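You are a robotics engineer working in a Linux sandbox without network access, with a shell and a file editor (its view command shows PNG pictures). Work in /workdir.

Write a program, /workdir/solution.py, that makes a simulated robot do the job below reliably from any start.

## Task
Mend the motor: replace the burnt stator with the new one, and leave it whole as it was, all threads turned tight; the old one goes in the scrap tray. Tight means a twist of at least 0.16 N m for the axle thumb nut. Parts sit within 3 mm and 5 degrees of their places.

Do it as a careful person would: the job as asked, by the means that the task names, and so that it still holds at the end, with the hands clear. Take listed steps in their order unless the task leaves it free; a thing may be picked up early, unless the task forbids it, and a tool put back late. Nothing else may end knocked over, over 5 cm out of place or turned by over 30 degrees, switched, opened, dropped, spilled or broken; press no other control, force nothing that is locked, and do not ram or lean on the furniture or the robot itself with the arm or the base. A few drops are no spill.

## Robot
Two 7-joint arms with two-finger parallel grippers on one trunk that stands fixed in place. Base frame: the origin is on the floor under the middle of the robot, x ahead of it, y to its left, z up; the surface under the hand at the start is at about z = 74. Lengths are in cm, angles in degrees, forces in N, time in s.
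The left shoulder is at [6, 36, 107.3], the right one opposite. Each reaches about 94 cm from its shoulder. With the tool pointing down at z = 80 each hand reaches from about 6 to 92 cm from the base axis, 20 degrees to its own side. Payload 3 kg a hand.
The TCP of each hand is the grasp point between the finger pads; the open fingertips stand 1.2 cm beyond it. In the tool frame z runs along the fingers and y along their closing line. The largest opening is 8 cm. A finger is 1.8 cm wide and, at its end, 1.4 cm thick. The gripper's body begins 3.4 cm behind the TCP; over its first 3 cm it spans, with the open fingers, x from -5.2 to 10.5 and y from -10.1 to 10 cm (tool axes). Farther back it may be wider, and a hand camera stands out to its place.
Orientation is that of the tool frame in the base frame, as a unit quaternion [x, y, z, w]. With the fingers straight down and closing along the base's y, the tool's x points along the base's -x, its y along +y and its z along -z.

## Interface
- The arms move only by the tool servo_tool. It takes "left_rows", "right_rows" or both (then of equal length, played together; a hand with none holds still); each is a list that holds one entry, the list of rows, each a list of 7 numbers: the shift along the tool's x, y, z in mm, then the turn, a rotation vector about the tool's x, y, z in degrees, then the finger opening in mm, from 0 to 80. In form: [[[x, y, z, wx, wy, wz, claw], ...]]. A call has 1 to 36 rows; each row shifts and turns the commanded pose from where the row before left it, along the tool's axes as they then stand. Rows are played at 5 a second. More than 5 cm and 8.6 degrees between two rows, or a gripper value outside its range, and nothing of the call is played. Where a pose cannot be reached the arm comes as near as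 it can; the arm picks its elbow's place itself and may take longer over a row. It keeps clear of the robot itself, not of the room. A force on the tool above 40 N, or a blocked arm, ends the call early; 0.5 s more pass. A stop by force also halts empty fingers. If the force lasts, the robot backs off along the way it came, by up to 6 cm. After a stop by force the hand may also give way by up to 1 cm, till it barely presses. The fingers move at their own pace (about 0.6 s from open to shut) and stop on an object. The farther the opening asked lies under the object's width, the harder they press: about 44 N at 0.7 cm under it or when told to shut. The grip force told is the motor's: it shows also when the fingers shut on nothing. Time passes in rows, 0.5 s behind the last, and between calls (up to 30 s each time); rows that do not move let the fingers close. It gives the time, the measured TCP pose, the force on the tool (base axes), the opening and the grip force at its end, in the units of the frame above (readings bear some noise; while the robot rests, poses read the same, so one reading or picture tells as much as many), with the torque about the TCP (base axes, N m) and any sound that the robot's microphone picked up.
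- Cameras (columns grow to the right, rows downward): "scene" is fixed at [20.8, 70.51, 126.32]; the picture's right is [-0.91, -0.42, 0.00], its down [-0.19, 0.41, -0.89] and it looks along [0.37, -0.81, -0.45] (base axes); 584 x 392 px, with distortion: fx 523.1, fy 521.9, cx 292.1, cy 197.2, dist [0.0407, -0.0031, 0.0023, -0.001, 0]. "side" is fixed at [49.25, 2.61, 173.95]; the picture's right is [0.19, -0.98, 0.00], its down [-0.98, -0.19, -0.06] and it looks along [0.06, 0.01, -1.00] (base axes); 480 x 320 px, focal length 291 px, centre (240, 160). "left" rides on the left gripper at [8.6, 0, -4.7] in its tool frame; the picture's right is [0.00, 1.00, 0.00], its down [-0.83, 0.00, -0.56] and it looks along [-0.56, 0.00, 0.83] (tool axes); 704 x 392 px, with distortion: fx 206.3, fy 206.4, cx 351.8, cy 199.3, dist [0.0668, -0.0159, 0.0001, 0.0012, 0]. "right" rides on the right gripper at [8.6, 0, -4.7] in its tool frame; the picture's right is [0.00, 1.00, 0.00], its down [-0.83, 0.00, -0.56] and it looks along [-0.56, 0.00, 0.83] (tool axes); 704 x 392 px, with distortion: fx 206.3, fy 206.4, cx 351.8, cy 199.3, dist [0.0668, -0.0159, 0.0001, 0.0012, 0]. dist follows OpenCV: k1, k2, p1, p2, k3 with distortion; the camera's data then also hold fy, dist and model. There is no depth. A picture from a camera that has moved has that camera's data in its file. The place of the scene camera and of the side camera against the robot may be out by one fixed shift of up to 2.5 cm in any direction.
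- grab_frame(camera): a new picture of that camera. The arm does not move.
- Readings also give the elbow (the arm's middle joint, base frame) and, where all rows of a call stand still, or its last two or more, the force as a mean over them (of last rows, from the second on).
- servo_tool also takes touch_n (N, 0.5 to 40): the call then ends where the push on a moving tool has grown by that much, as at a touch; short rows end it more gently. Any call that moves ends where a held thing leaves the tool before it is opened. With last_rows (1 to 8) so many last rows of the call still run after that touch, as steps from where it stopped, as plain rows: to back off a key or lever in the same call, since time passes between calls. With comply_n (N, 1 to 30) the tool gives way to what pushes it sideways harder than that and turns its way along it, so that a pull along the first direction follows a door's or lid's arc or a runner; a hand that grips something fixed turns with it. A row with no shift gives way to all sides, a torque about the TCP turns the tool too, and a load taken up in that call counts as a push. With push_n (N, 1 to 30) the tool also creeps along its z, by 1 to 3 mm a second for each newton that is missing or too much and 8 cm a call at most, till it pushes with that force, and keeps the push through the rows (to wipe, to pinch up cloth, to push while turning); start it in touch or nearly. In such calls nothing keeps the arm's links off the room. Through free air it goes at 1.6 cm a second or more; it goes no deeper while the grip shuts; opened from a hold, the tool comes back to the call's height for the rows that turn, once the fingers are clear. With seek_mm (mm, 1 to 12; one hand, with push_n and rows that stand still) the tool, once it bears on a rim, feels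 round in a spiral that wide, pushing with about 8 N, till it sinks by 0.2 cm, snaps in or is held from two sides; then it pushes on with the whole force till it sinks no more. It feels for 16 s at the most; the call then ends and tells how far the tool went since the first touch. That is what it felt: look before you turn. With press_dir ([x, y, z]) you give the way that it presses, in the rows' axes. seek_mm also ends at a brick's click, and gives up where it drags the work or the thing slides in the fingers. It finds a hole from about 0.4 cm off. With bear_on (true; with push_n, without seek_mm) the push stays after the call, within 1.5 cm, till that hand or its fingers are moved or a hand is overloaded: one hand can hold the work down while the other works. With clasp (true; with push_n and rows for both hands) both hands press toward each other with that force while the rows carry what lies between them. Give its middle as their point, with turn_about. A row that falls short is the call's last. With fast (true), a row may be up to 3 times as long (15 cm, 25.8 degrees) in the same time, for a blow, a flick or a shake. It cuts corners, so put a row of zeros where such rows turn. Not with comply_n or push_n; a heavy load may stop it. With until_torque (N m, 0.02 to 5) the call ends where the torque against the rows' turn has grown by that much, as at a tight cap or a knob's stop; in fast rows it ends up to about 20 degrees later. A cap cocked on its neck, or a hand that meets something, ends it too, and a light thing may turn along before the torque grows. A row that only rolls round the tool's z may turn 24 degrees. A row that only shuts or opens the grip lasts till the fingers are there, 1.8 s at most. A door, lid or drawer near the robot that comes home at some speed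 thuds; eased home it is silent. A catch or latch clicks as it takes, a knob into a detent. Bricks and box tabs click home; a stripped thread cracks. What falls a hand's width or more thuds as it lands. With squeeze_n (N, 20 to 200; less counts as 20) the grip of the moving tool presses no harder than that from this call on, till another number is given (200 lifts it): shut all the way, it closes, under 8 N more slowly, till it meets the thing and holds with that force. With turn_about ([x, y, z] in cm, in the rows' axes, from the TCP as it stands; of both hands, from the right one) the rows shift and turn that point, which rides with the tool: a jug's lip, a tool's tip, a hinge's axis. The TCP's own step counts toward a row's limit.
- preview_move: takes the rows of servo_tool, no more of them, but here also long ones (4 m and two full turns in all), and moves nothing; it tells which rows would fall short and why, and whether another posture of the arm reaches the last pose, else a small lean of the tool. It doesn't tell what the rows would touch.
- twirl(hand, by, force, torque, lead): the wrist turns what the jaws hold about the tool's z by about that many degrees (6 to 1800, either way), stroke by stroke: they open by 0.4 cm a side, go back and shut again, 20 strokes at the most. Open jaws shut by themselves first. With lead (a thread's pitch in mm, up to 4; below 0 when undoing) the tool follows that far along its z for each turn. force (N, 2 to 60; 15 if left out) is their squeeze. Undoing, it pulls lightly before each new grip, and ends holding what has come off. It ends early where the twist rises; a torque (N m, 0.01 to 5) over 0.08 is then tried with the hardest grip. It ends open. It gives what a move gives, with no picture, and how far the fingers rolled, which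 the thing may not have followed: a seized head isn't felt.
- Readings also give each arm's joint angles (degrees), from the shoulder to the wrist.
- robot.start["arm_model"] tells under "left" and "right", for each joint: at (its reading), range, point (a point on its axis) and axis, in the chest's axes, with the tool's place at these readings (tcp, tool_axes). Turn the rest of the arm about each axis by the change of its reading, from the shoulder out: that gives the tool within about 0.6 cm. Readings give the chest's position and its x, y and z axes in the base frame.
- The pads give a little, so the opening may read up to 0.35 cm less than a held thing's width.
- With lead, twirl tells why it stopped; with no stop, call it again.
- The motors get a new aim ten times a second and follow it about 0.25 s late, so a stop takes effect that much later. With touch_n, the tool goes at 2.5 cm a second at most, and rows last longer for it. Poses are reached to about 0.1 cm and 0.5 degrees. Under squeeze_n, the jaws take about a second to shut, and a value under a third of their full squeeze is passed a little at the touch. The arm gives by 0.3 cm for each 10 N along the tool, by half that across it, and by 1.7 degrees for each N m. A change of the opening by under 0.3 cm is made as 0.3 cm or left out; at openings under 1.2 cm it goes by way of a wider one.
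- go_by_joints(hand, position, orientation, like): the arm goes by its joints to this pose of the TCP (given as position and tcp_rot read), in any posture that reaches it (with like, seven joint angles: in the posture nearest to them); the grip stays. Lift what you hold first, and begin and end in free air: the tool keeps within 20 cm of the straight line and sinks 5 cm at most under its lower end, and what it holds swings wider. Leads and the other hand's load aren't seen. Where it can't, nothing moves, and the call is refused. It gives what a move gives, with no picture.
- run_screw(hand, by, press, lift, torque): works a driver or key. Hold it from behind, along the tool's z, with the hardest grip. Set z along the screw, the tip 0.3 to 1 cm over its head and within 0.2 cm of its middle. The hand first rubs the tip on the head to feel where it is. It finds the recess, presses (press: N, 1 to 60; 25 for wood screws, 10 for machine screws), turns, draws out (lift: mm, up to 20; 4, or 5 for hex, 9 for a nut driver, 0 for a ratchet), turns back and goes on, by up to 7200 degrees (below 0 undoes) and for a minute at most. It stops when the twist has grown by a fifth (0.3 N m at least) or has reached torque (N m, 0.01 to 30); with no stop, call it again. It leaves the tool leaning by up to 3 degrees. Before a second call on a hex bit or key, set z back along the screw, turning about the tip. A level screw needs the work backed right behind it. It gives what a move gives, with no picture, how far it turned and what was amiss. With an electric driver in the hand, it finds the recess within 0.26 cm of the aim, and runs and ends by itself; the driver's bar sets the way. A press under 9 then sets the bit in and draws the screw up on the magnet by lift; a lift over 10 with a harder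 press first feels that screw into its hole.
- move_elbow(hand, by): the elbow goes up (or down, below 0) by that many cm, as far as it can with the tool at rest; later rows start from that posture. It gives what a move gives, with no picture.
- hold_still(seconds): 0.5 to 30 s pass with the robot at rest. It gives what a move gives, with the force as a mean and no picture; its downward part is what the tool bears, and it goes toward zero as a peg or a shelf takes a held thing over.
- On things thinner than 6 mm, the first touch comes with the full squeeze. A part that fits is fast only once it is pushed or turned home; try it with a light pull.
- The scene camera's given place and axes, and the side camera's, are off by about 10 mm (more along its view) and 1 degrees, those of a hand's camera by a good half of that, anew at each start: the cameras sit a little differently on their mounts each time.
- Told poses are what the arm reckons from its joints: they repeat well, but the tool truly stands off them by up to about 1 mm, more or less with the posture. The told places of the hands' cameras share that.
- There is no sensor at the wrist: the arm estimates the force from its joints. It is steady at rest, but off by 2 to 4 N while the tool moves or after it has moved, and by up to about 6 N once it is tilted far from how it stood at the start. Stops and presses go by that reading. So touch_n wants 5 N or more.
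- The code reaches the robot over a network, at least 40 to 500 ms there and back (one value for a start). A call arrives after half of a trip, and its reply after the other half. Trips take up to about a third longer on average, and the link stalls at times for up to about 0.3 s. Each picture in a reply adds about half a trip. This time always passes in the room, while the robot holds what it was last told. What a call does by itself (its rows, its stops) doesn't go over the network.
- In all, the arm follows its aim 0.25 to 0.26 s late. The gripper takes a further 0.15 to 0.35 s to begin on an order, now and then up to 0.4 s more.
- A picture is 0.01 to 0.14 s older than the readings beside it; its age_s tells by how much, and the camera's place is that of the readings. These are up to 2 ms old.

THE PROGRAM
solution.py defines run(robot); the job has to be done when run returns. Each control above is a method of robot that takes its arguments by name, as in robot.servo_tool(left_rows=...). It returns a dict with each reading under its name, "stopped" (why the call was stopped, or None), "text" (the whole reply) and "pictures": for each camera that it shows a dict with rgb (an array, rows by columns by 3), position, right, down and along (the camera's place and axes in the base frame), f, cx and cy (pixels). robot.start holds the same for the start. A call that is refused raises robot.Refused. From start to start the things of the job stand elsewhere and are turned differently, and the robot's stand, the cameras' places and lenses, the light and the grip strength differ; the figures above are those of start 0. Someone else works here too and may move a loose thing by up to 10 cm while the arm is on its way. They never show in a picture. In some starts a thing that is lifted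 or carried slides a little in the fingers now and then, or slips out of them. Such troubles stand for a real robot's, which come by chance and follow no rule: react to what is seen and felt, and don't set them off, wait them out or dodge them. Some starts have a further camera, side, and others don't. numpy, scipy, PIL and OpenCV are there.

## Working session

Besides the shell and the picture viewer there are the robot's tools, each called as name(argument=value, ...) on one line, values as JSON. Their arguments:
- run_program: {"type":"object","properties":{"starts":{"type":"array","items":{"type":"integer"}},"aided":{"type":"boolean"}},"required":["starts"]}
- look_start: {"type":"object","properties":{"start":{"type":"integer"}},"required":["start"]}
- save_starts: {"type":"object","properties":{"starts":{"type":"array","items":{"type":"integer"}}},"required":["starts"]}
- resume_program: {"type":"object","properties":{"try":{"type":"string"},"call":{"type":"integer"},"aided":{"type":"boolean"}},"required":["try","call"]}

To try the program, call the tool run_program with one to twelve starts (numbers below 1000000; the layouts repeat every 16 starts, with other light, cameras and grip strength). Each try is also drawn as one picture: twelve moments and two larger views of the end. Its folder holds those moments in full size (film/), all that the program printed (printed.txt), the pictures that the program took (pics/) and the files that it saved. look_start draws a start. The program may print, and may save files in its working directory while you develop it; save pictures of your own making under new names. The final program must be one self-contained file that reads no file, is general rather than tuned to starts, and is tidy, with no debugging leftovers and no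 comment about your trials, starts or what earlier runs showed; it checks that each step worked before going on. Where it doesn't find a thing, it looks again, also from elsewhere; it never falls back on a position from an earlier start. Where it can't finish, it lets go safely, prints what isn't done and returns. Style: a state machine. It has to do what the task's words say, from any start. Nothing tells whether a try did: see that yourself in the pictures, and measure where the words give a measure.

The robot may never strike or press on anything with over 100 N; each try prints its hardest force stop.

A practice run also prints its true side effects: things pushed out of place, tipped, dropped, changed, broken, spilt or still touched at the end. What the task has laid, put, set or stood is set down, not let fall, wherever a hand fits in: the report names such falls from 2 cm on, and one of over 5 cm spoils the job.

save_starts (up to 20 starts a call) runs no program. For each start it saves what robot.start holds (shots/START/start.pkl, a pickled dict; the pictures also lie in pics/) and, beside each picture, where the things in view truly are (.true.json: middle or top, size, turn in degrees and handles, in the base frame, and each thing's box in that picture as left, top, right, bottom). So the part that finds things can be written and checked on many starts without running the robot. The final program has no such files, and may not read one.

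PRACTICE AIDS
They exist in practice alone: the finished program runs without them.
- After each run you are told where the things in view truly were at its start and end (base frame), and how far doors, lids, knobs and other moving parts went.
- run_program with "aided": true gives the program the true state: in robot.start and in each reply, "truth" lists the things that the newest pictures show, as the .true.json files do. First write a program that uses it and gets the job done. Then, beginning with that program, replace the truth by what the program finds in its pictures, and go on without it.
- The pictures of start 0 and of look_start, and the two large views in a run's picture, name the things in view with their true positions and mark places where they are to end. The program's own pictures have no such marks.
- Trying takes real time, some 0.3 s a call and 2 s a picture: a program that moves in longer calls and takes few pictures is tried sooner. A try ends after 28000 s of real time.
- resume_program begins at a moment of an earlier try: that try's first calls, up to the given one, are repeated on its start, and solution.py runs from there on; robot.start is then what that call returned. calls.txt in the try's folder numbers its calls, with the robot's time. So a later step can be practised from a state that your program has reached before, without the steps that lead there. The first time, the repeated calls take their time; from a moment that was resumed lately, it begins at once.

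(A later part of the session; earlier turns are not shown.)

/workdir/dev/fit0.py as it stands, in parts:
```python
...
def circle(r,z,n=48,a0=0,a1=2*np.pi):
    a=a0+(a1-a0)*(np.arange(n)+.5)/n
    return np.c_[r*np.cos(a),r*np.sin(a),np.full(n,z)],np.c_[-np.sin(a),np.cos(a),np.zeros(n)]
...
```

```bash
cd /workdir && cat > src/a_base.py <<'E'
"""Mend the motor: take it apart, scrap the burnt stator, rebuild it round the new one.

Lengths are in cm and angles in degrees, in the robot's base frame. A hand's pose is
(x, y, z, yaw, lean): the TCP, its turn about the vertical, its lean about the closing line.
"""
from dataclasses import dataclass
from functools import cached_property, lru_cache
from itertools import product

import cv2
import numpy as np
from scipy.spatial.transform import Rotation


class Trouble(Exception):
    """A step did not work out and has to be tried again."""


class Lost(Trouble):
    """The part is no longer between the fingers."""


# ---------------------------------------------------------------- geometry

class Frame:
    """A place and an orientation."""

    def __init__(self, origin, axes):
        self.origin = np.array(origin, float)
        self.axes = np.array(axes, float)

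    @classmethod
    def at(cls, x, y, z, yaw=0.0, pitch=0.0):
        return cls((x, y, z), Rotation.from_euler("ZY", (yaw, pitch), degrees=True).as_matrix())

    def __matmul__(self, inner):
        return Frame(self.outward(inner.origin), self.axes @ inner.axes)

    def inverse(self):
        return Frame(self.inward(np.zeros(3)), self.axes.T)

    def outward(self, points):
        return np.asarray(points) @ self.axes.T + self.origin

    def inward(self, points):
        return (np.asarray(points) - self.origin) @ self.axes

    @property
    def yaw(self):
        return np.degrees(np.arctan2(self.axes[1, 0], self.axes[0, 0]))

    @property
    def tilt(self):
        return np.degrees(np.arccos(np.clip(self.axes[2, 2], -1, 1)))


def turned(rotation_vector):
    return Rotation.from_rotvec(rotation_vector, degrees=True).as_matrix()


def wrap(angle, period=360.0):
    return (angle + period / 2) % period - period / 2


def apart(a, b):
    """Distance between two points, seen from above."""
    return np.hypot(a[0] - b[0], a[1] - b[1])


def ramp(value, low, high):
    return np.clip((value - low) / (high - low), 0, 1)


def arc(radius, height, count, start=0.0, end=360.0):
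    """Points on a level arc, and their tangents."""
    angle = np.radians(start + (end - start) * (np.arange(count) + 0.5) / count)
    cos, sin, zero = np.cos(angle), np.sin(angle), np.zeros(count)
    return np.c_[radius * cos, radius * sin, zero + height], np.c_[-sin, cos, zero]


def ring(radius, height, count=16):
    return arc(radius, height, count)[0]


def sides(corners, spacing, trim=0.0):
    """For each side of an anticlockwise polygon: points on it, its direction, its outward normal."""
    corners = np.array(corners, float)
    for a, b in zip(corners, np.roll(corners, -1, axis=0)):
        length = np.linalg.norm(b - a)
        along = (b - a) / length
        count = max(2, round((length - 2 * trim) / spacing))
        steps = trim + (length - 2 * trim) * (np.arange(count) + 0.5) / count
        yield a + steps[:, None] * along, along, np.array([along[1], -along[0]])


def rectangle(half_x, half_y, x=0.0, y=0.0):
    return [(x + half_x, y - half_y), (x + half_x, y + half_y), (x - half_x, y + half_y), (x - half_x, y - half_y)]


def border(corners, offset, spacing):
    """Points that run round a polygon, so far outside it."""
    return np.vstack([points + offset * out for points, _, out in sides(corners, spacing, max(0.0, -offset))])


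def raised(points, height):
    return np.c_[points, np.full(len(points), height)]


E
cat > src/b_models.py <<'E'
# ---------------------------------------------------------------- what the things look like
# Marks are (colour, weight, points): where a thing shows a colour or, weighted below 0, must not.
# Edges carry the way that the colour changes across them, from inside to outside.

BRIGHTER, DARKER = (0.4, 0.5, 0.1), (-0.4, -0.5, -0.1)
REDDER, LESS_RED = (1.0, -0.5, -0.5), (-1.0, 0.5, 0.5)
LESS_YELLOW, ANY = (-0.6, -0.4, 1.0), (0.0, 0.0, 0.0)

TABLE_ABOUT = 74.0
PLATE = (4.47, 9.47, 0.7)
CLAMP, CLAMP_PLACES = (1.76, 0.66, 3.78), (6.64, -4.43)
AXLE_TOP = 8.9
KEY_YAW = 180.0
PITCH = 0.125
TRAY, TRAY_WALL, TRAY_FLOOR = (5.5, 6.5, 3.0), 0.7, 0.4
LEAFLET_HALF, LEAFLET_LENGTH, LEAFLET_SLOPE = 21.0, 30.0, 61.5
LEAFLET_PRINTS = (
    ((5.85, 3.05), (19.85, 3.05), (19.85, 9.65), (5.85, 9.65)),
    ((-9.4, 6.7), (0.9, 2.55), (4.35, 5.55), (-6.0, 8.8)),
    ((-19.6, 20.15), (-12.75, 17.65), (-10.6, 19.4), (-17.5, 21.55)),
    ((3.2, 19.0), (7.3, 19.0), (7.3, 21.9), (3.2, 21.9)),
)


@dataclass(eq=False)
class Part:
    """A round part of the motor. Its frame lies in the middle of its underside."""
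    name: str
    radius: float
    height: float
    width: float            # across the flats
    flats: float            # angle from one flat to the next
    seat: float             # height over the table when fitted
    grip: float             # height of the TCP over its underside
    marks: tuple
    circles: tuple          # (radius, height, which stretch shows, colour change)
    period: float = 0.0     # turn after which it looks the same; 0 where no turn shows
    frame: Frame = None     # where it was last seen
    home_yaw: float = 0.0

    def outline(self, eye):
        return [circle_edge(*circle, eye) for circle in self.circles]


def make_parts():
    stator = dict(radius=2.38, height=1.4, width=4.6, flats=30, seat=4.8, grip=1.38)
    burnt = Part(
        "burnt stator", **stator,
        marks=(("black", 1.0, ring(1.75, 1.35)), ("black", -0.7, ring(3.3, 0.7)), ("red", -0.5, ring(1.75, 1.4))),
        circles=((2.3, 0.1, "near", BRIGHTER), (2.3, 1.25, "far", BRIGHTER)))
    new = Part(
        "new stator", **stator, period=360,
        marks=(("teal", 0.5, ring(1.07, 1.4)), ("copper", 0.5, ring(1.7, 1.35))),
        circles=((0.87, 1.4, "all", BRIGHTER), (1.27, 1.4, "all", REDDER), (2.1, 1.3, "near", LESS_RED)))
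    bell = Part(
        "bell", radius=2.9, height=2.3, width=5.6, flats=30, seat=4.7, grip=1.7, period=60,
        marks=(("red", 0.7, ring(2.6, 1.87)), ("red", 0.3, ring(0.8, 2.3)), ("red", -0.8, ring(3.8, 1.4))),
        circles=((2.8, 1.4, "near", LESS_RED), (2.8, 1.87, "far", LESS_RED), (2.78, 0.0, "near", BRIGHTER),
                 (0.42, 2.3, "all", REDDER)))
    collar = Part(
        "collar", radius=0.9, height=0.9, width=1.62, flats=45, seat=7.0, grip=1.35,
        marks=(("yellow", 1.0, ring(0.66, 0.9)), ("yellow", -0.7, ring(1.8, 0.45)), ("teal", -1.0, ring(1.3, 0.9))),
        circles=((0.42, 0.9, "all", BRIGHTER), (0.88, 0.88, "far", LESS_YELLOW), (0.88, 0.0, "near", LESS_YELLOW)))
    nut = Part(
        "thumb nut", radius=1.4, height=1.3, width=2.52, flats=45, seat=7.9, grip=1.35,
        marks=(("steel", 0.6, ring(0.9, 1.3)), ("black", 0.4, ring(0.2, 1.3, 6)), ("black", -0.5, ring(0.9, 1.3)),
               ("steel", -0.3, ring(2.4, 0.65))),
        circles=((0.42, 1.3, "all", BRIGHTER), (1.36, 1.3, "all", ANY), (1.38, 0.1, "near", ANY)))
    return burnt, new, bell, collar, nut


def circle_edge(radius, height, stretch, change, eye):
    bearing = np.degrees(np.arctan2(eye[1], eye[0]))
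    half = np.degrees(np.arccos(min(1.0, radius / max(np.hypot(eye[0], eye[1]), 1e-6))))
    start, end = {"all": (0, 360), "near": (-0.85 * half, 0.85 * half), "far": (half, 360 - half)}[stretch]
    count = max(2, round((end - start) / 360 * (16 + 20 * radius)))
    return *arc(radius, height, count, bearing + start, bearing + end), change


def box_edges(corners, low, high, change, eye, trim):
    """The outline of a block: the foot of the sides that face the eye, the top of the others."""
    return [(raised(points, low if (eye[:2] - points[0]) @ out > 0 else high),
             np.tile([*along, 0], (len(points), 1)), change)
            for points, along, out in sides(corners, 0.4, trim)]


def plate_outline(eye):
    return box_edges(rectangle(*PLATE[:2]), 0, PLATE[2], BRIGHTER, eye, 0.5)


def stand_outline(eye):
    return plate_outline(eye) + [edge for y in CLAMP_PLACES for edge in box_edges(
        rectangle(*CLAMP[:2], y=y), CLAMP[2], CLAMP[2], DARKER, eye, 0.15)]


def motor_outline(eye):
    circles = ((2.8, 6.1, "near", LESS_RED), (2.8, 6.57, "far", LESS_RED),
               (1.36, 9.2, "all", ANY), (0.42, 9.2, "all", BRIGHTER))
    return stand_outline(eye) + [circle_edge(*circle, eye) for circle in circles]


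def tray_outline(eye):
    return box_edges(rectangle(*TRAY[:2]), 0, TRAY[2], LESS_RED, eye, 1.5)


def on_leaflet(points):
    """From places on the leaflet (to the right, up the slope) to its frame, which lies at its foot."""
    right, up = np.asarray(points, float).T
    slope = np.radians(LEAFLET_SLOPE)
    return np.c_[up * np.cos(slope), -right, up * np.sin(slope)]


PLATE_MARKS = (("blue", 1.0, raised(border(rectangle(*PLATE[:2]), -0.7, 1.5), PLATE[2])),
               ("blue", -1.0, raised(border(rectangle(*PLATE[:2]), 1.0, 1.5), 0.0)))
MOTOR_MARKS = (*((colour, 0.7 * weight, points) for colour, weight, points in PLATE_MARKS),
               ("red", 0.3, ring(2.55, 6.5)))
TRAY_MARKS = (("red", 0.6, raised(border(rectangle(*TRAY[:2]), -0.6, 1.5), TRAY[2])),
              ("red", 0.4, raised(border(rectangle(*TRAY[:2]), -0.6, 1.5), 0.0)),
              ("red", -0.8, raised(border(rectangle(*TRAY[:2]), 1.3, 1.5), TRAY[2] / 2)))
LEAFLET_MARKS = tuple(("ink", weight, on_leaflet(np.vstack([border(p, offset, 1.5) for p in LEAFLET_PRINTS])))
                      for weight, offset in ((1.0, -0.6), (-1.0, 0.8)))


E
cat > src/c_vision.py <<'E'
# ---------------------------------------------------------------- vision

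MOUNT_SPREAD = (0.7, 0.7, 0.7, 0.6, 0.6, 0.6)
FIXED = (0, 0, 0, 0, 0, 0)
SLIDING = (1, 1, 0, 0, 0, 0)
SLIDING_TURNING = (1, 1, 0, 0, 0, 5)
FLOATING = (1, 1, 0.5, 0, 0, 0)
TUMBLING = (1, 1, 0.5, 10, 10, 0)


class View:
    """A picture of a hand's camera. The mount holds how that camera sits off its told place."""

    def __init__(self, picture, mount, fingers):
        rgb = picture["rgb"].astype(np.float32)
        patch = rgb[20:235:4, 120:584:4].reshape(-1, 3)
        patch = patch[patch.max(axis=1) <= max(245, np.percentile(patch.max(axis=1), 20))]
        level = patch.sum(axis=1)
        self.image = rgb / np.median(patch[level >= np.median(level)], axis=0)
        self.glare = rgb.max(axis=2) > 248
        u, _, v = np.linalg.svd(np.array([picture["right"], picture["down"], picture["along"]], float).T)
        self.told = Frame(picture["position"], u @ v)
        self.focal = np.array([picture["f"], picture.get("fy", picture["f"])])
        self.centre = np.array([picture["cx"], picture["cy"]]) - 0.5
        self.distortion = np.array(picture.get("dist", np.zeros(5)), float)
        self.mount = mount
        self.fingers = fingers

    @property
    def camera(self):
        return self.told @ Frame(self.mount[:3], turned(self.mount[3:]))

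    def project(self, points):
        """Pixels of points; those outside the field of view land far off the picture."""
        local = self.camera.inward(points)
        x, y = (local[..., k] / np.maximum(local[..., 2], 1e-3) for k in (0, 1))
        r2 = np.minimum(x * x + y * y, 4.0)
        k1, k2, p1, p2, k3 = self.distortion
        gain = 1 + r2 * (k1 + r2 * (k2 + r2 * k3))
        bent = np.stack([x * gain + 2 * p1 * x * y + p2 * (r2 + 2 * x * x),
                         y * gain + 2 * p2 * x * y + p1 * (r2 + 2 * y * y)], axis=-1)
        return np.clip(bent * self.focal + self.centre, -5000, 5000)

    @cached_property
    def colours(self):
        """How much each pixel shows each colour (0 to 1), with the table top taken as white."""
        r, g, b = cv2.split(cv2.GaussianBlur(self.image, (0, 0), 0.6) + 0.04)
        red, blue, light = np.log(r / g), np.log(b / g), (r + g + b) / 3 - 0.04
        cold = blue - red
        return {
            "blue": ramp(cold, 0.18, 0.3) * ramp(blue, 0.08, 0.16),
            "red": ramp(red, 0.2, 0.4) * ramp(blue, -0.35, -0.15),
            "teal": ramp(red, -0.08, -0.2) * ramp(blue, 0.18, 0.08),
            "copper": ramp(red, 0.25, 0.45) * ramp(blue, -0.1, -0.3),
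            "yellow": ramp(red, 0.42, 0.3) * ramp(blue, -0.22, -0.4),
            "steel": ramp(cold, 0.05, 0.12) * ramp(cold, 0.38, 0.28) * ramp(light, 0.15, 0.3),
            "black": ramp(light, 0.28, 0.14),
            "ink": ramp(light, 0.48, 0.3),
            "table": np.maximum(ramp(np.hypot(red, blue), 0.11, 0.07) * ramp(light, 0.25, 0.4), self.glare),
            "light": light,
        }

    def clear_of(self, bodies):
        """Which pixels show neither the fingers nor one of these convex bodies."""
        clear = np.ones(self.glare.shape, np.float32)
        for points in (*self.fingers, *bodies):
            points = points[self.camera.inward(points)[:, 2] > 1]
            if len(points) > 2:
                cv2.fillConvexPoly(clear, cv2.convexHull(self.project(points).astype(np.int32)), 0)
        return clear

    def sample(self, colour, points):
        return pick(self.colours[colour], np.atleast_2d(self.project(points)))

    def find_edges(self, points, tangents, changes, radius):
        """The strongest edge across each point of an outline: its pixel, its normal, its weight."""
        pixels = self.project(points)
        along = self.project(points + 0.01 * tangents) - pixels
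        along /= np.maximum(np.linalg.norm(along, axis=1, keepdims=True), 1e-9)
        normals = np.c_[-along[:, 1], along[:, 0]]
        steps = np.arange(-radius - 1, radius + 1.01, 0.25)
        line = pixels[:, None] + steps[:, None] * normals[:, None]
        profile = sum(pick(self.image, line + k * along[:, None], cv2.INTER_CUBIC) for k in (-1, 0, 1)) / 3
        slope, steps = profile[:, 6:] - profile[:, :-6], steps[3:-3]
        strength = np.where(changes.any(axis=1)[:, None], (slope * changes[:, None]).sum(axis=2),
                            np.linalg.norm(slope, axis=2) / np.sqrt(3))
        best = np.clip((strength * (1 - 0.3 * (steps / radius) ** 2)).argmax(axis=1), 1, len(steps) - 2)
        before, peak, after = (strength[np.arange(len(best)), best + k] for k in (-1, 0, 1))
        offset = steps[best] + np.clip((before - after) / np.minimum(before - 2 * peak + after, -1e-9), -4, 4) / 8
        inside = ((pixels > 4) & (pixels < np.array(self.glare.shape[::-1]) - 5)).all(axis=1)
        weight = ramp(peak, 0.015, 0.1) * (np.abs(offset) < radius) * inside
        return pixels + offset[:, None] * normals, normals, weight, inside


def pick(image, pixels, method=cv2.INTER_LINEAR):
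    pixels = pixels.astype(np.float32)
    grid = pixels.reshape(len(pixels), -1, 2)
    values = cv2.remap(image.astype(np.float32, copy=False), grid, None, method)
    return values.reshape(pixels.shape[:-1] + image.shape[2:])


def match(views, marks, frame):
    return np.mean([sum(weight * view.sample(colour, frame.outward(points)).mean()
                        for colour, weight, points in marks) for view in views])


def search(views, marks, middle, reach, step, yaws=(0.0,), hidden=(), count=1):
    """The places on a level grid round `middle` where the marks match best: (score, frame)."""
    cells = round(reach / step)
    rim = int(max(np.hypot(*points[:, :2].T).max() for _, _, points in marks) / step) + 2
    axis = np.arange(-cells - rim, cells + rim + 1) * step
    grid = np.stack(np.meshgrid(axis, axis, [0.0], indexing="ij"), axis=-1)[:, :, 0] + middle
    masks = [view.clear_of(hidden) for view in views]
    rise = step if step > 0.4 else 0.05

    @lru_cache(None)
    def pixels(level):
        return [view.project(grid + (0, 0, level * rise)) for view in views]

    @lru_cache(None)
    def layer(colour, level):
        seen = sum(pick(mask, at) for mask, at in zip(masks, pixels(level)))
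        shown = sum(pick(view.colours[colour] * mask, at) for view, mask, at in zip(views, masks, pixels(level)))
        return shown / np.maximum(seen, (len(views) + 1) / 2)

    size = 2 * cells + 1
    best, best_yaw = np.full((size, size), -1.0), np.zeros((size, size))
    for yaw in yaws:
        score = np.zeros((size, size), np.float32)
        for colour, weight, points in marks:
            for i, j, level in np.round(Frame.at(0, 0, 0, yaw).outward(points) / (step, step, rise)).astype(int):
                score += weight / len(points) * layer(colour, level)[rim + i:rim + i + size, rim + j:rim + j + size]
        best_yaw[score > best] = yaw
        best = np.maximum(best, score)
    found = []
    for _ in range(count):
        i, j = np.unravel_index(best.argmax(), best.shape)
        found.append((best[i, j], Frame.at(*grid[rim + i, rim + j], best_yaw[i, j])))
        cv2.circle(best, (int(j), int(i)), max(2, rim // 2), -1.0, -1)
    return found


def fit(views, outline, frame, spread, radii, mount_spread=FIXED):
    """Move a frame, and the mount that the views share, till the outline lies on the pictures' edges.

    The spreads tell how far each may be out, in shift and turn. Gives the frame and the share of
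    the outline that has found its edge.
    """
    spreads = np.array([*spread, *mount_spread], float)
    free, mount = spreads > 0, views[0].mount
    moved = np.zeros(6)

    def misses(view, points, pixels, normals):
        return ((view.project(points) - pixels) * normals).sum(axis=1)

    for radius in radii:
        found = []
        for view in views:
            edges = outline(frame.inward(view.camera.origin))
            local, tangents = (np.vstack([edge[k] for edge in edges]) for k in (0, 1))
            changes = np.vstack([np.tile(edge[2], (len(edge[0]), 1)) for edge in edges])
            found.append((view, local, *view.find_edges(
                frame.outward(local), tangents @ frame.axes.T, changes, radius)))
        for _ in range(3 if free.any() else 0):
            stiffness = np.diag(0.25 / spreads[free] ** 2)
            pull = stiffness @ np.r_[moved, mount][free]
            for view, local, pixels, normals, weight, _ in found:
                points, camera = frame.outward(local), view.camera
                miss = misses(view, points, pixels, normals)
                slope = np.stack([misses(view, points + 1e-3 * e, pixels, normals) - miss for e in np.eye(3)], 1) * 1e3
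                rows = np.c_[slope, np.radians(np.cross(points - frame.origin, slope)), -slope @ camera.axes,
                             -np.radians(np.cross(points - camera.origin, slope)) @ camera.axes][:, free]
                weight = weight / (1 + (miss / (0.2 * radius)) ** 2)
                stiffness = stiffness + rows.T @ (rows * weight[:, None])
                pull = pull + rows.T @ (weight * miss)
            change = np.zeros(12)
            change[free] = -np.linalg.solve(stiffness, pull)
            frame = Frame(frame.origin + change[:3], turned(change[3:6]) @ frame.axes)
            moved += change[:6]
            mount += change[6:]
    hits = sum(((np.abs(misses(view, frame.outward(local), pixels, normals)) < 0.9) & (weight > 0.1)).sum()
               for view, local, pixels, normals, weight, _ in found)
    return frame, hits / max(20, sum(inside.sum() for *_, inside in found))


def round_profile(view, colour, frame, radii, height):
    """A colour, degree by degree round a frame's axis."""
    return np.mean([view.sample(colour, frame.outward(arc(r, height, 360, -0.5, 359.5)[0])) for r in radii], axis=0)


def phase(profile, count):
    """The angle of the first of `count` evenly spaced peaks."""
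    return np.degrees(np.angle(profile @ np.exp(1j * count * np.radians(np.arange(360))))) / count


def with_turn(view, part, frame):
    """The frame turned onto the bell's spokes, or onto the stator's marked tooth; None without a mark."""
    turn = 0.0
    if part.period == 60:
        turn = phase(round_profile(view, "red", frame, (1.5, 1.7, 1.9, 2.1), 1.9), 6)
    elif part.period == 360:
        radii = (1.4, 1.55, 1.7, 1.85, 2.0)
        yellow = round_profile(view, "yellow", frame, radii, 1.42)
        yellow = np.mean([np.roll(yellow, k) for k in range(-3, 4)], axis=0)
        if yellow.max() < 0.35:
            return None
        mark = yellow.argmax()
        tooth = phase(-np.minimum(round_profile(view, "light", frame, radii, 1.3), 0.5), 12) + 15
        turn = mark + wrap(tooth - mark, 30)
    return frame @ Frame.at(0, 0, 0, turn)


E
cat > dev/L.py <<'E'
import sys,glob,pickle,os,time
exec(''.join(open(f).read() for f in sorted(glob.glob('/workdir/src/[a-f]_*.py'))))
np.set_printoptions(precision=3,suppress=True,linewidth=200)
def load(n): return pickle.load(open(n+'.pkl','rb'))
def fingers_of(d):
    T=Frame(d['p'],Rotation.from_quat(d['q']).as_matrix()); g=d['gap']/2
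    return [T.outward(np.array([(x,s*(g+y),z) for x in(-1.1,1.1) for y,z in((-.2,1.4),(1.6,1.4),(-.2,-1.1),(2.9,-2),(2.9,-4),(.5,-4))])) for s in(1,-1)]
def V(n,mount):
    d=load(n); v=View(d['pic'],mount,fingers_of(d)); v.rgb=d['pic']['rgb']; v.T={o['name']:o for o in d.get('truth') or [] if 'centre' in o}; v.d=d; return v
def draw(v,pts,k=3,pad=10):
    px=v.project(pts); lo=np.clip(px.min(0)-pad,0,(690,380)).astype(int); hi=np.clip(px.max(0)+pad,lo+8,(704,392)).astype(int)
    im=np.clip(v.image*200,0,255).astype(np.uint8)
    im=cv2.resize(im[lo[1]:hi[1],lo[0]:hi[0],::-1],None,fx=k,fy=k,interpolation=cv2.INTER_CUBIC)
    for p in px: cv2.circle(im,tuple(np.round(((p-lo+.5)*k-.5)*16).astype(int)),16,(0,255,0),-1,cv2.LINE_AA,4)
    return im
def show(v,outline,f,k=3,pad=10): return draw(v,f.outward(np.vstack([e[0] for e in outline(f.inward(v.camera.origin))])),k,pad)
def tile(ims,W=1600,name='tmp/a.png'):
    rows=[[]];w=0
    for im in ims:
        im=im[:,:W]
        if w+im.shape[1]>W: rows.append([]);w=0
        rows[-1].append(im);w+=im.shape[1]
    out=np.zeros((sum(max(i.shape[0] for i in r) for r in rows),W,3),np.uint8);y=0
    for r in rows:
        x=0
        for i in r: out[y:y+i.shape[0],x:x+i.shape[1]]=i;x+=i.shape[1]
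        y+=max(i.shape[0] for i in r)
    cv2.imwrite(name,out)
E
cat > dev/t1.py <<'E'
exec(open('dev/L.py').read())
LF={3:(93,-19.6,-99),4:(84.2,-21.7,-88),7:(101.6,-6.2,-71),8:(99.3,8.9,-86),9:(79.7,-10,-103),10:(95.7,-2.8,-73),12:(96.4,-20.4,-93),14:(104.4,-13.9,-108)}
out={}
for s in [3,5,7,8,10,12,14,18,20,25]:
    m=np.zeros(6); d='runs/008_start%d/'%s; t0=time.time()
    vs=[V(d+'sv_a',m),V(d+'sv_b',np.zeros(6))]; C=[V(d+'c%d'%k,m) for k in range(4)]
    T={}; [T.update(v.T) for v in vs+C]; mid=np.array([72,0,74.])
    a=search(vs,MOTOR_MARKS,mid,50,.5,range(-90,90,6),count=2); b=search(vs,TRAY_MARKS,mid,50,.5,range(-90,90,6),count=2); c=search(vs,LEAFLET_MARKS,mid,50,.5,range(-60,61,3),count=2)
    e=lambda r,n:(np.round([r[0][0],r[1][0]],2),np.round(r[0][1].origin[:2]-T[n]['centre'][:2],1),round(r[0][1].yaw))
    lf=c[0][1]; L=LF.get(s%16)
    print(s,*e(a,'axle thumb nut'),'|',*e(b,'scrap tray'),'|',np.round([c[0][0],c[1][0]],2),(np.round(lf.outward([9.65,0,0])[:2]-L[:2],1),round(lf.yaw-90-L[2])) if L else '', '%.1fs'%(time.time()-t0))
    st=a[0][1]; vv=[vs[0]]+C[:3]; A=[];B=[]
    for v in vv:
        (sc,f),=search([v],PLATE_MARKS,st.origin,4,.25,st.yaw+np.arange(-8,9,2))
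        f,q=fit([v],plate_outline,f,(1,1,1,0,0,5),(6,4,2))
        A.append(np.c_[np.eye(3)[:,:2],-v.told.axes]); B.append(f.origin-(0,0,74)); yw=f.yaw
    x=np.linalg.lstsq(np.vstack(A),np.hstack(B),rcond=None)[0]; m[:3]=x[2:]
    f,q=fit(vv,plate_outline,Frame.at(*x[:2],74,yw),SLIDING_TURNING,(6,4),MOUNT_SPREAD)
    qs=[fit(vv,stand_outline,f@Frame.at(0,0,0,k),FIXED,(2.5,))[1] for k in(0,180)]
    f,q=fit(vv,stand_outline,f,SLIDING_TURNING,(4,3,2),MOUNT_SPREAD)
    f,q=fit(vv+C[3:],motor_outline,f,SLIDING_TURNING,(3,2,1.5),MOUNT_SPREAD)
    print('    ',np.round(qs,2),np.round(f.origin[:2]-T['axle thumb nut']['centre'][:2],3),round(f.yaw,2),m,round(q,2),np.round([fit([v],motor_outline,f,SLIDING,(2,1.5))[0].origin[:2]-f.origin[:2] for v in C],2).ravel())
    out[s]=(m,f.origin,f.yaw)
pickle.dump(out,open('tmp/cal008b.pkl','wb'))
E
python3 dev/t1.py
```

```text
3 [0.58 0.3 ] [0.  0.5] 0 | [0.75 0.3 ] [0.  0.5] 0 | [0.67 0.21] (array([0.5, 0.1]), 0) 1.4s
     [0.87 0.69] [0.03  0.037] 0.01 [-0.167  0.905  1.081 -0.223  0.31  -0.155] 0.84 [-0.01 -0.01 -0.    0.01 -0.01 -0.    0.01 -0.  ]
5 [0.48 0.3 ] [ 0.  -0.5] 6 | [0.63 0.27] [0.5 0. ] 0 | [0.55 0.2 ]  1.3s
     [0.84 0.67] [-0.067  0.004] -0.13 [-0.298 -0.566 -1.479  0.373  0.093  0.16 ] 0.85 [ 0.01 -0.   -0.01  0.01 -0.01 -0.01  0.01 -0.01]
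7 [0.46 0.3 ] [1. 0.] -6 | [0.66 0.29] [0.5 0. ] 0 | [0.61 0.23] (array([1.4, 0.7]), 2) 1.3s
     [0.84 0.66] [-0.05  -0.015] 0.03 [-0.506 -0.109 -0.342  0.197  0.065 -0.228] 0.84 [-0.    0.   -0.   -0.01  0.01 -0.01 -0.    0.01]
8 [0.55 0.3 ] [0.5 0. ] 0 | [0.62 0.33] [ 0.5 -0.5] -90 | [0.53 0.21] (array([ 0.2, -0.4]), 5) 1.1s
     [0.82 0.66] [ 0.044 -0.082] 0.04 [ 0.292 -0.14   0.292 -0.032 -0.166 -0.291] 0.82 [ 0.    0.01 -0.01 -0.01  0.   -0.01  0.    0.01]
10 [0.42 0.31] [-1.5 -0.5] 6 | [0.79 0.31] [-0.4  0. ] 0 | [0.55 0.18] (array([0.6, 0.3]), -2) 1.2s
     [0.28 0.23] [0.312 0.38 ] 1.0 [ 0.285 -1.553 -0.353 -1.328  0.726 -0.833] 0.35 [ 0.06 -0.01 -0.02 -0.02  0.   -0.02  0.07 -0.03]
12 [0.43 0.3 ] [1.5 0.5] 0 | [0.54 0.3 ] [1.  0.5] 0 | [0.67 0.23] (array([ 2.2, -0.1]), 0) 1.2s
     [0.82 0.68] [0.098 0.077] -0.03 [ 0.32  -0.532 -0.205 -0.15  -0.077  0.034] 0.82 [ 0.    0.   -0.01  0.01 -0.01 -0.01  0.01 -0.  ]
14 [0.49 0.3 ] [0.5 0.5] 6 | [0.66 0.28] [0.  0.5] 0 | [0.61 0.24] (array([0.3, 0.4]), 0) 1.4s
     [0.84 0.66] [-0.051  0.074] 0.07 [ 0.05  -0.198 -0.579 -0.343  0.041  0.36 ] 0.84 [-0.    0.01 -0.   -0.01  0.01 -0.   -0.01  0.01]
18 [0.56 0.3 ] [-0.5  1. ] 0 | [0.72 0.3 ] [0.5 0.5] 0 | [0.65 0.23]  1.4s
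     [0.82 0.68] [ 0.063 -0.028] -0.06 [-0.274  0.216 -0.559 -0.225 -0.223  0.322] 0.81 [ 0.    0.   -0.01  0.01 -0.01 -0.01  0.01 -0.  ]
20 [0.54 0.3 ] [ 0.5 -1. ] 0 | [0.7  0.31] [1.  0.5] 0 | [0.54 0.21] (array([0.4, 0.2]), 1) 1.2s
     [0.87 0.68] [-0.046  0.016] 0.06 [-0.034  0.187  0.439 -0.18  -0.25   0.256] 0.85 [-0.01 -0.    0.   -0.    0.    0.   -0.    0.  ]
25 [0.58 0.3 ] [0. 0.] 6 | [0.83 0.36] [ 0.5 -0.5] 0 | [0.71 0.24] (array([ 0.2, -0. ]), 1) 1.1s
     [0.87 0.68] [-0.043  0.112] 0.29 [-0.314  0.052 -0.932  0.068  0.138 -0.316] 0.84 [ 0.   -0.   -0.01  0.   -0.01 -0.01  0.02  0.01]
```

```bash
cd /workdir && cat > dev/t2.py <<'E'
exec(open('dev/L.py').read())
s=10; m=np.zeros(6); d='runs/008_start%d/'%s
vv=[V(d+n,m) for n in('sv_a','c0','c1','c2')]; ims=[]
for v in vv:
    (sc,f),=search([v],PLATE_MARKS,np.array([74,3.5,74.]),4,.25,6+np.arange(-8,9,2)); print(sc,f.origin,f.yaw)
    f,q=fit([v],plate_outline,f,(1,1,1,0,0,5),(6,4,2)); print('   ',q,f.origin,f.yaw); ims.append(show(v,plate_outline,f,2,25))
tile(ims)
E
python3 dev/t2.py
```

```text
0.5051271319389343 [78.    3.75 74.  ] -2.0
    0.6153846153846154 [78.3    3.555 74.235] -0.5893769614013129
0.6623473763465881 [76.  4. 74.] 0.0
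    0.6076923076923076 [75.519  3.812 74.278] -0.35256234169556344
0.7600435018539429 [76.25  4.5  74.  ] 0.0
    0.4230769230769231 [76.774  6.259 71.795] -0.4573745119496268
0.498788446187973 [74.75  3.25 74.  ] 0.0
    0.3384615384615385 [74.86   3.436 74.163] 3.7689307173440962
```

View /workdir/tmp/a.png

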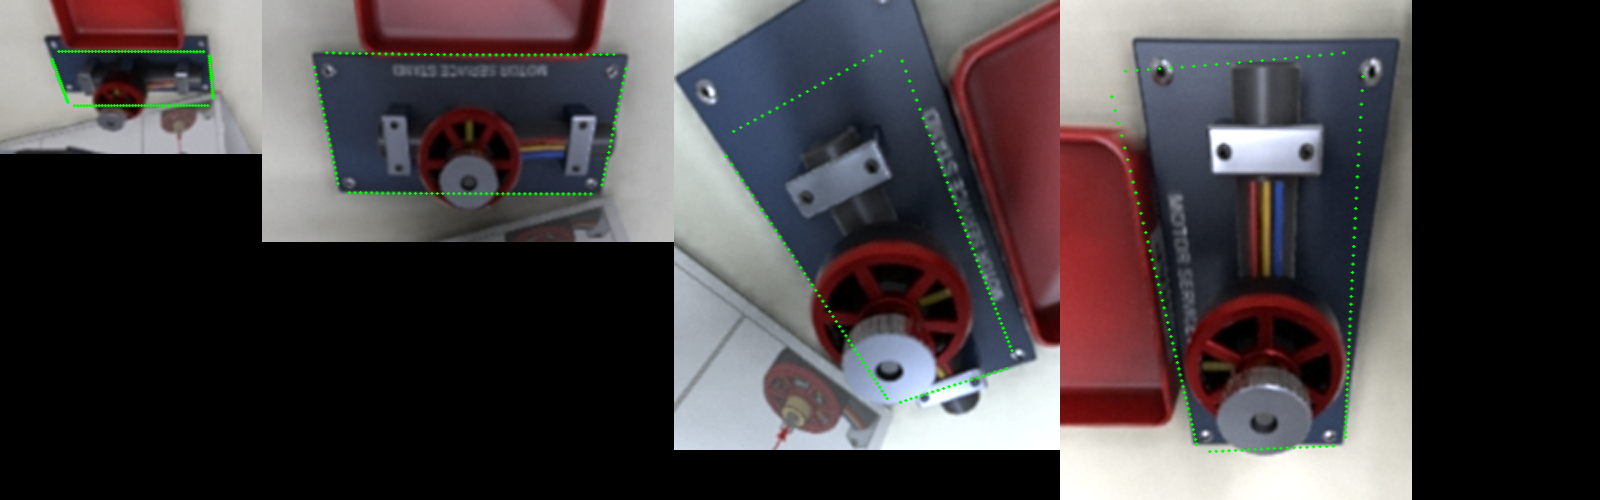

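```bash
cd /workdir && python3 - <<'E'
import re
p='src/c_vision.py'; s=open(p).read()
old=s[s.index("        steps = np.arange(-radius - 1"):s.index("        strength = np.where")]
new='''        scale = max(1.0, radius / 5)
        image = self.image if scale == 1 else cv2.GaussianBlur(self.image, (0, 0), 0.7 * scale)
        steps = np.arange(-radius / scale - 1, radius / scale + 1.01, 0.25) * scale
        line = pixels[:, None] + steps[:, None] * normals[:, None]
        profile = sum(pick(image, line + k * along[:, None], cv2.INTER_CUBIC) for k in (-1, 0, 1)) / 3
        slope, steps = profile[:, 6:] - profile[:, :-6], steps[3:-3]
'''
s=s.replace(old,new)
s=s.replace("offset = steps[best] + np.clip((before - after) / np.minimum(before - 2 * peak + after, -1e-9), -4, 4) / 8",
"summit = np.clip((before - after) / np.minimum(before - 2 * peak + after, -1e-9), -4, 4) / 8\n        offset = steps[best] + summit * scale")
s=s.replace("stiffness = np.diag(0.25 / spreads[free] ** 2)","stiffness = np.diag((0.25 * radius / spreads[free]) ** 2)")
open(p,'w').write(s)
p='src/b_models.py'; s=open(p).read()
s=s.replace('''(colour, 0.7 * weight, points) for colour, weight, points in PLATE_MARKS),
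               ("red", 0.3, ring(2.55, 6.5)))''','''(colour, 0.85 * weight, points) for colour, weight, points in PLATE_MARKS),
               ("red", 0.15, ring(2.55, 6.5)))''')
open(p,'w').write(s)
E
cat > dev/t3.py <<'E'
exec(open('dev/L.py').read())
rng=np.random.default_rng(0); out={}
for s in [3,5,7,8,10,12,14,18,20,25]:
    m=np.zeros(6); d='runs/008_start%d/'%s
    vv=[V(d+n,m) for n in('sv_a','c0','c1','c2','c3')]; c=np.array(vv[1].T['axle thumb nut']['centre']); told=[v.told for v in vv]; R=[]
    for k in range(12):
        e=rng.normal(size=6)*[.5,.5,.5,.4,.4,.4]*(k>0); m[:]=0
        for v,t in zip(vv,told): v.told=t@Frame(e[:3],turned(e[3:]))
        (sc,f),=search([vv[1]],MOTOR_MARKS,np.array([c[0],c[1],74]),5,.5,np.arange(-12,13,3))
        f,q=fit(vv[:2],plate_outline,f,SLIDING_TURNING,(12,8,5),MOUNT_SPREAD)
        f,q=fit(vv[:4],plate_outline,f,SLIDING_TURNING,(30,20,12,8,5),MOUNT_SPREAD)
        f,q=fit(vv[:4],stand_outline,f,SLIDING_TURNING,(4,3,2),MOUNT_SPREAD)
        f,q=fit(vv,motor_outline,f,SLIDING_TURNING,(3,2,1.5),MOUNT_SPREAD)
        R.append([*(f.origin[:2]-c[:2]),f.yaw,q,sc])
        if k==0: out[s]=(m.copy(),f.origin,f.yaw)
    R=np.array(R); print(s,R[0],R.std(0),R.min(0)[3:])
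pickle.dump(out,open('tmp/cal008b.pkl','wb'))
E
python3 dev/t3.py
```

```text
3 [0.03  0.037 0.006 0.839 0.758] [0.    0.    0.001 0.001 0.037] [0.839 0.653]
5 [-0.067  0.004 -0.126  0.845  0.584] [0.    0.    0.002 0.001 0.066] [0.843 0.478]
7 [-0.05  -0.015  0.026  0.84   0.74 ] [0.    0.    0.001 0.001 0.042] [0.837 0.63 ]
8 [ 0.044 -0.083  0.044  0.817  0.785] [0.    0.    0.002 0.002 0.03 ] [0.817 0.675]
10 [-0.014 -0.051  0.109  0.742  0.667] [0.    0.    0.001 0.001 0.037] [0.742 0.58 ]
12 [ 0.099  0.077 -0.029  0.817  0.75 ] [0.    0.    0.003 0.002 0.031] [0.815 0.66 ]
14 [-0.051  0.074  0.07   0.837  0.797] [0.    0.    0.002 0.001 0.074] [0.837 0.545]
18 [ 0.063 -0.028 -0.064  0.809  0.615] [0.    0.    0.002 0.001 0.064] [0.807 0.505]
20 [-0.046  0.017  0.062  0.85   0.762] [0.    0.    0.001 0.001 0.031] [0.848 0.707]
25 [-0.043  0.112  0.287  0.844  0.621] [0.    0.    0.008 0.001 0.091] [0.842 0.52 ]
```

```bash
cd /workdir && cat > dev/dims.py <<'E'
def dims(circles,sets,iters=4,radii=(3,2,1.5,1.5),fixz=()):
    # sets: list of (views, frame); frame xy is free, z known. Estimates r,z of every circle.
    C=[list(c) for c in circles]; F=[f for _,f in sets]; n=len(C)
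    for R in radii:
        ol=lambda eye:[circle_edge(*c,eye) for c in C]
        F=[fit(v,ol,f,SLIDING,(max(R,2),R))[0] for (v,_),f in zip(sets,F)]
        A=[];b=[];W=[];K=[]
        for si,((vs,_),f) in enumerate(zip(sets,F)):
            for v in vs:
                for ci,(P,T,ch) in enumerate(ol(f.inward(v.camera.origin))):
                    Q=f.outward(P); px,nm,w,ins=v.find_edges(Q,T@f.axes.T,np.tile(ch,(len(P),1)),R)
                    ms=lambda Q:((v.project(Q)-px)*nm).sum(1); m0=ms(Q); g=np.stack([ms(Q+1e-3*e)-m0 for e in np.eye(3)],1)*1e3
                    J=np.zeros((len(P),2*n+2*len(sets))); rad=(P*[1,1,0]/C[ci][0])@f.axes.T
                    J[:,2*ci]=(g*rad).sum(1); J[:,2*ci+1]=g[:,2]*(ci not in fixz); J[:,2*n+2*si:2*n+2*si+2]=g[:,:2]
                    A.append(J);b.append(m0);W.append(w);K.append(np.full(len(P),ci))
        A=np.vstack(A);b=np.hstack(b);W=np.hstack(W);K=np.hstack(K);x=np.zeros(A.shape[1])
        for it in range(6):
            w=W/(1+((b+A@x)/(.25*R))**2); H=A.T@(A*w[:,None])+np.eye(len(x))*20; x=-np.linalg.solve(H,A.T@(w*b))
        for ci in range(n): C[ci][0]+=x[2*ci]; C[ci][1]+=x[2*ci+1]
    r=b+A@x; sd=.5*np.sqrt(np.diag(np.linalg.inv(H)))
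    for ci,c in enumerate(C): k=K==ci; print('  r %.3f z %.3f %s sd %.3f %.3f inl %.2f w %.2f'%(c[0],c[1],c[2],sd[2*ci],sd[2*ci+1],np.mean((np.abs(r[k])<.6)&(W[k]>.1)),W[k].mean()))
    return C,F
E
cat > dev/t4.py <<'E'
exec(open('dev/L.py').read()); exec(open('dev/dims.py').read())
CAL=pickle.load(open('tmp/cal008b.pkl','rb')); burnt,new,bell,collar,nut=make_parts(); sets=[]
for s in [3,7,10,18,25]:
  for k in range(3):
    try: vs=[V('runs/008_start%d/%s%d'%(s,n,k),CAL[s][0]) for n in 'sg']
    except Exception: continue
    if any('new stator' not in v.T for v in vs): continue
    c=[np.array(v.T['new stator']['centre']) for v in vs]
    if apart(*c)>.01 or abs(c[0][2]-74.7)>.01: continue
    (sc,f),=search(vs[:1],new.marks,np.array([*c[0][:2],74]),10,.2); f,q=fit(vs,new.outline,f,SLIDING,(4,2,1.5))
    t=[with_turn(v,new,f) for v in vs]
    print(s,k,round(sc,2),f.origin[:2]-c[0][:2],round(q,2),[None if a is None else round(wrap(a.yaw-vs[0].T['new stator']['yaw']+90),1) for a in t]); sets.append((vs,f))
C,F=dims(new.circles+((2.3,1.2,'near',DARKER),(2.3,.1,'near',BRIGHTER),(2.1,1.3,'far',LESS_RED)),sets)
ol=lambda eye:[circle_edge(*c,eye) for c in C]
tile([show(v,ol,f,4) for (vs,_),f in list(zip(sets,F))[::3] for v in vs])
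E
python3 dev/t4.py
```

```text
3 0 0.96 [-0.071  0.13 ] 0.53 [np.float64(0.6), np.float64(0.2)]
3 1 0.97 [-0.063  0.068] 0.55 [np.float64(-0.0), np.float64(-0.3)]
3 2 0.97 [-0.067  0.022] 0.49 [np.float64(-0.8), np.float64(0.0)]
7 0 0.97 [-0.126 -0.123] 0.47 [np.float64(-0.8), np.float64(0.2)]
7 1 0.94 [-0.104 -0.091] 0.49 [np.float64(-1.6), np.float64(-0.2)]
7 2 0.97 [-0.102 -0.076] 0.53 [np.float64(0.1), np.float64(0.7)]
10 0 0.99 [-0.737  0.319] 0.57 [np.float64(-0.3), None]
10 1 0.98 [-0.714  0.363] 0.57 [np.float64(-0.5), None]
10 2 0.97 [-0.768  0.322] 0.56 [np.float64(0.1), None]
18 0 0.97 [ 0.004 -0.024] 0.53 [np.float64(-1.0), np.float64(1.2)]
18 1 0.95 [ 0.013 -0.017] 0.59 [np.float64(-0.8), np.float64(-0.1)]
18 2 0.97 [ 0.015 -0.077] 0.58 [np.float64(-1.0), np.float64(-0.5)]
25 0 0.96 [-0.119  0.198] 0.6 [np.float64(0.9), np.float64(1.3)]
25 1 0.95 [-0.134  0.09 ] 0.61 [np.float64(-0.3), np.float64(-0.1)]
25 2 0.95 [-0.133  0.027] 0.59 [np.float64(-0.3), np.float64(0.2)]
  r 0.923 z 1.364 all sd 0.001 0.003 inl 0.78 w 0.86
  r 1.344 z 1.348 all sd 0.001 0.003 inl 0.73 w 0.90
  r 2.190 z 1.210 near sd 0.004 0.005 inl 0.79 w 0.89
  r 2.377 z 1.192 near sd 0.005 0.006 inl 0.59 w 0.62
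  r 2.353 z 0.047 near sd 0.005 0.008 inl 0.61 w 0.65
  r 2.173 z 1.318 far sd 0.003 0.003 inl 0.65 w 0.75
```

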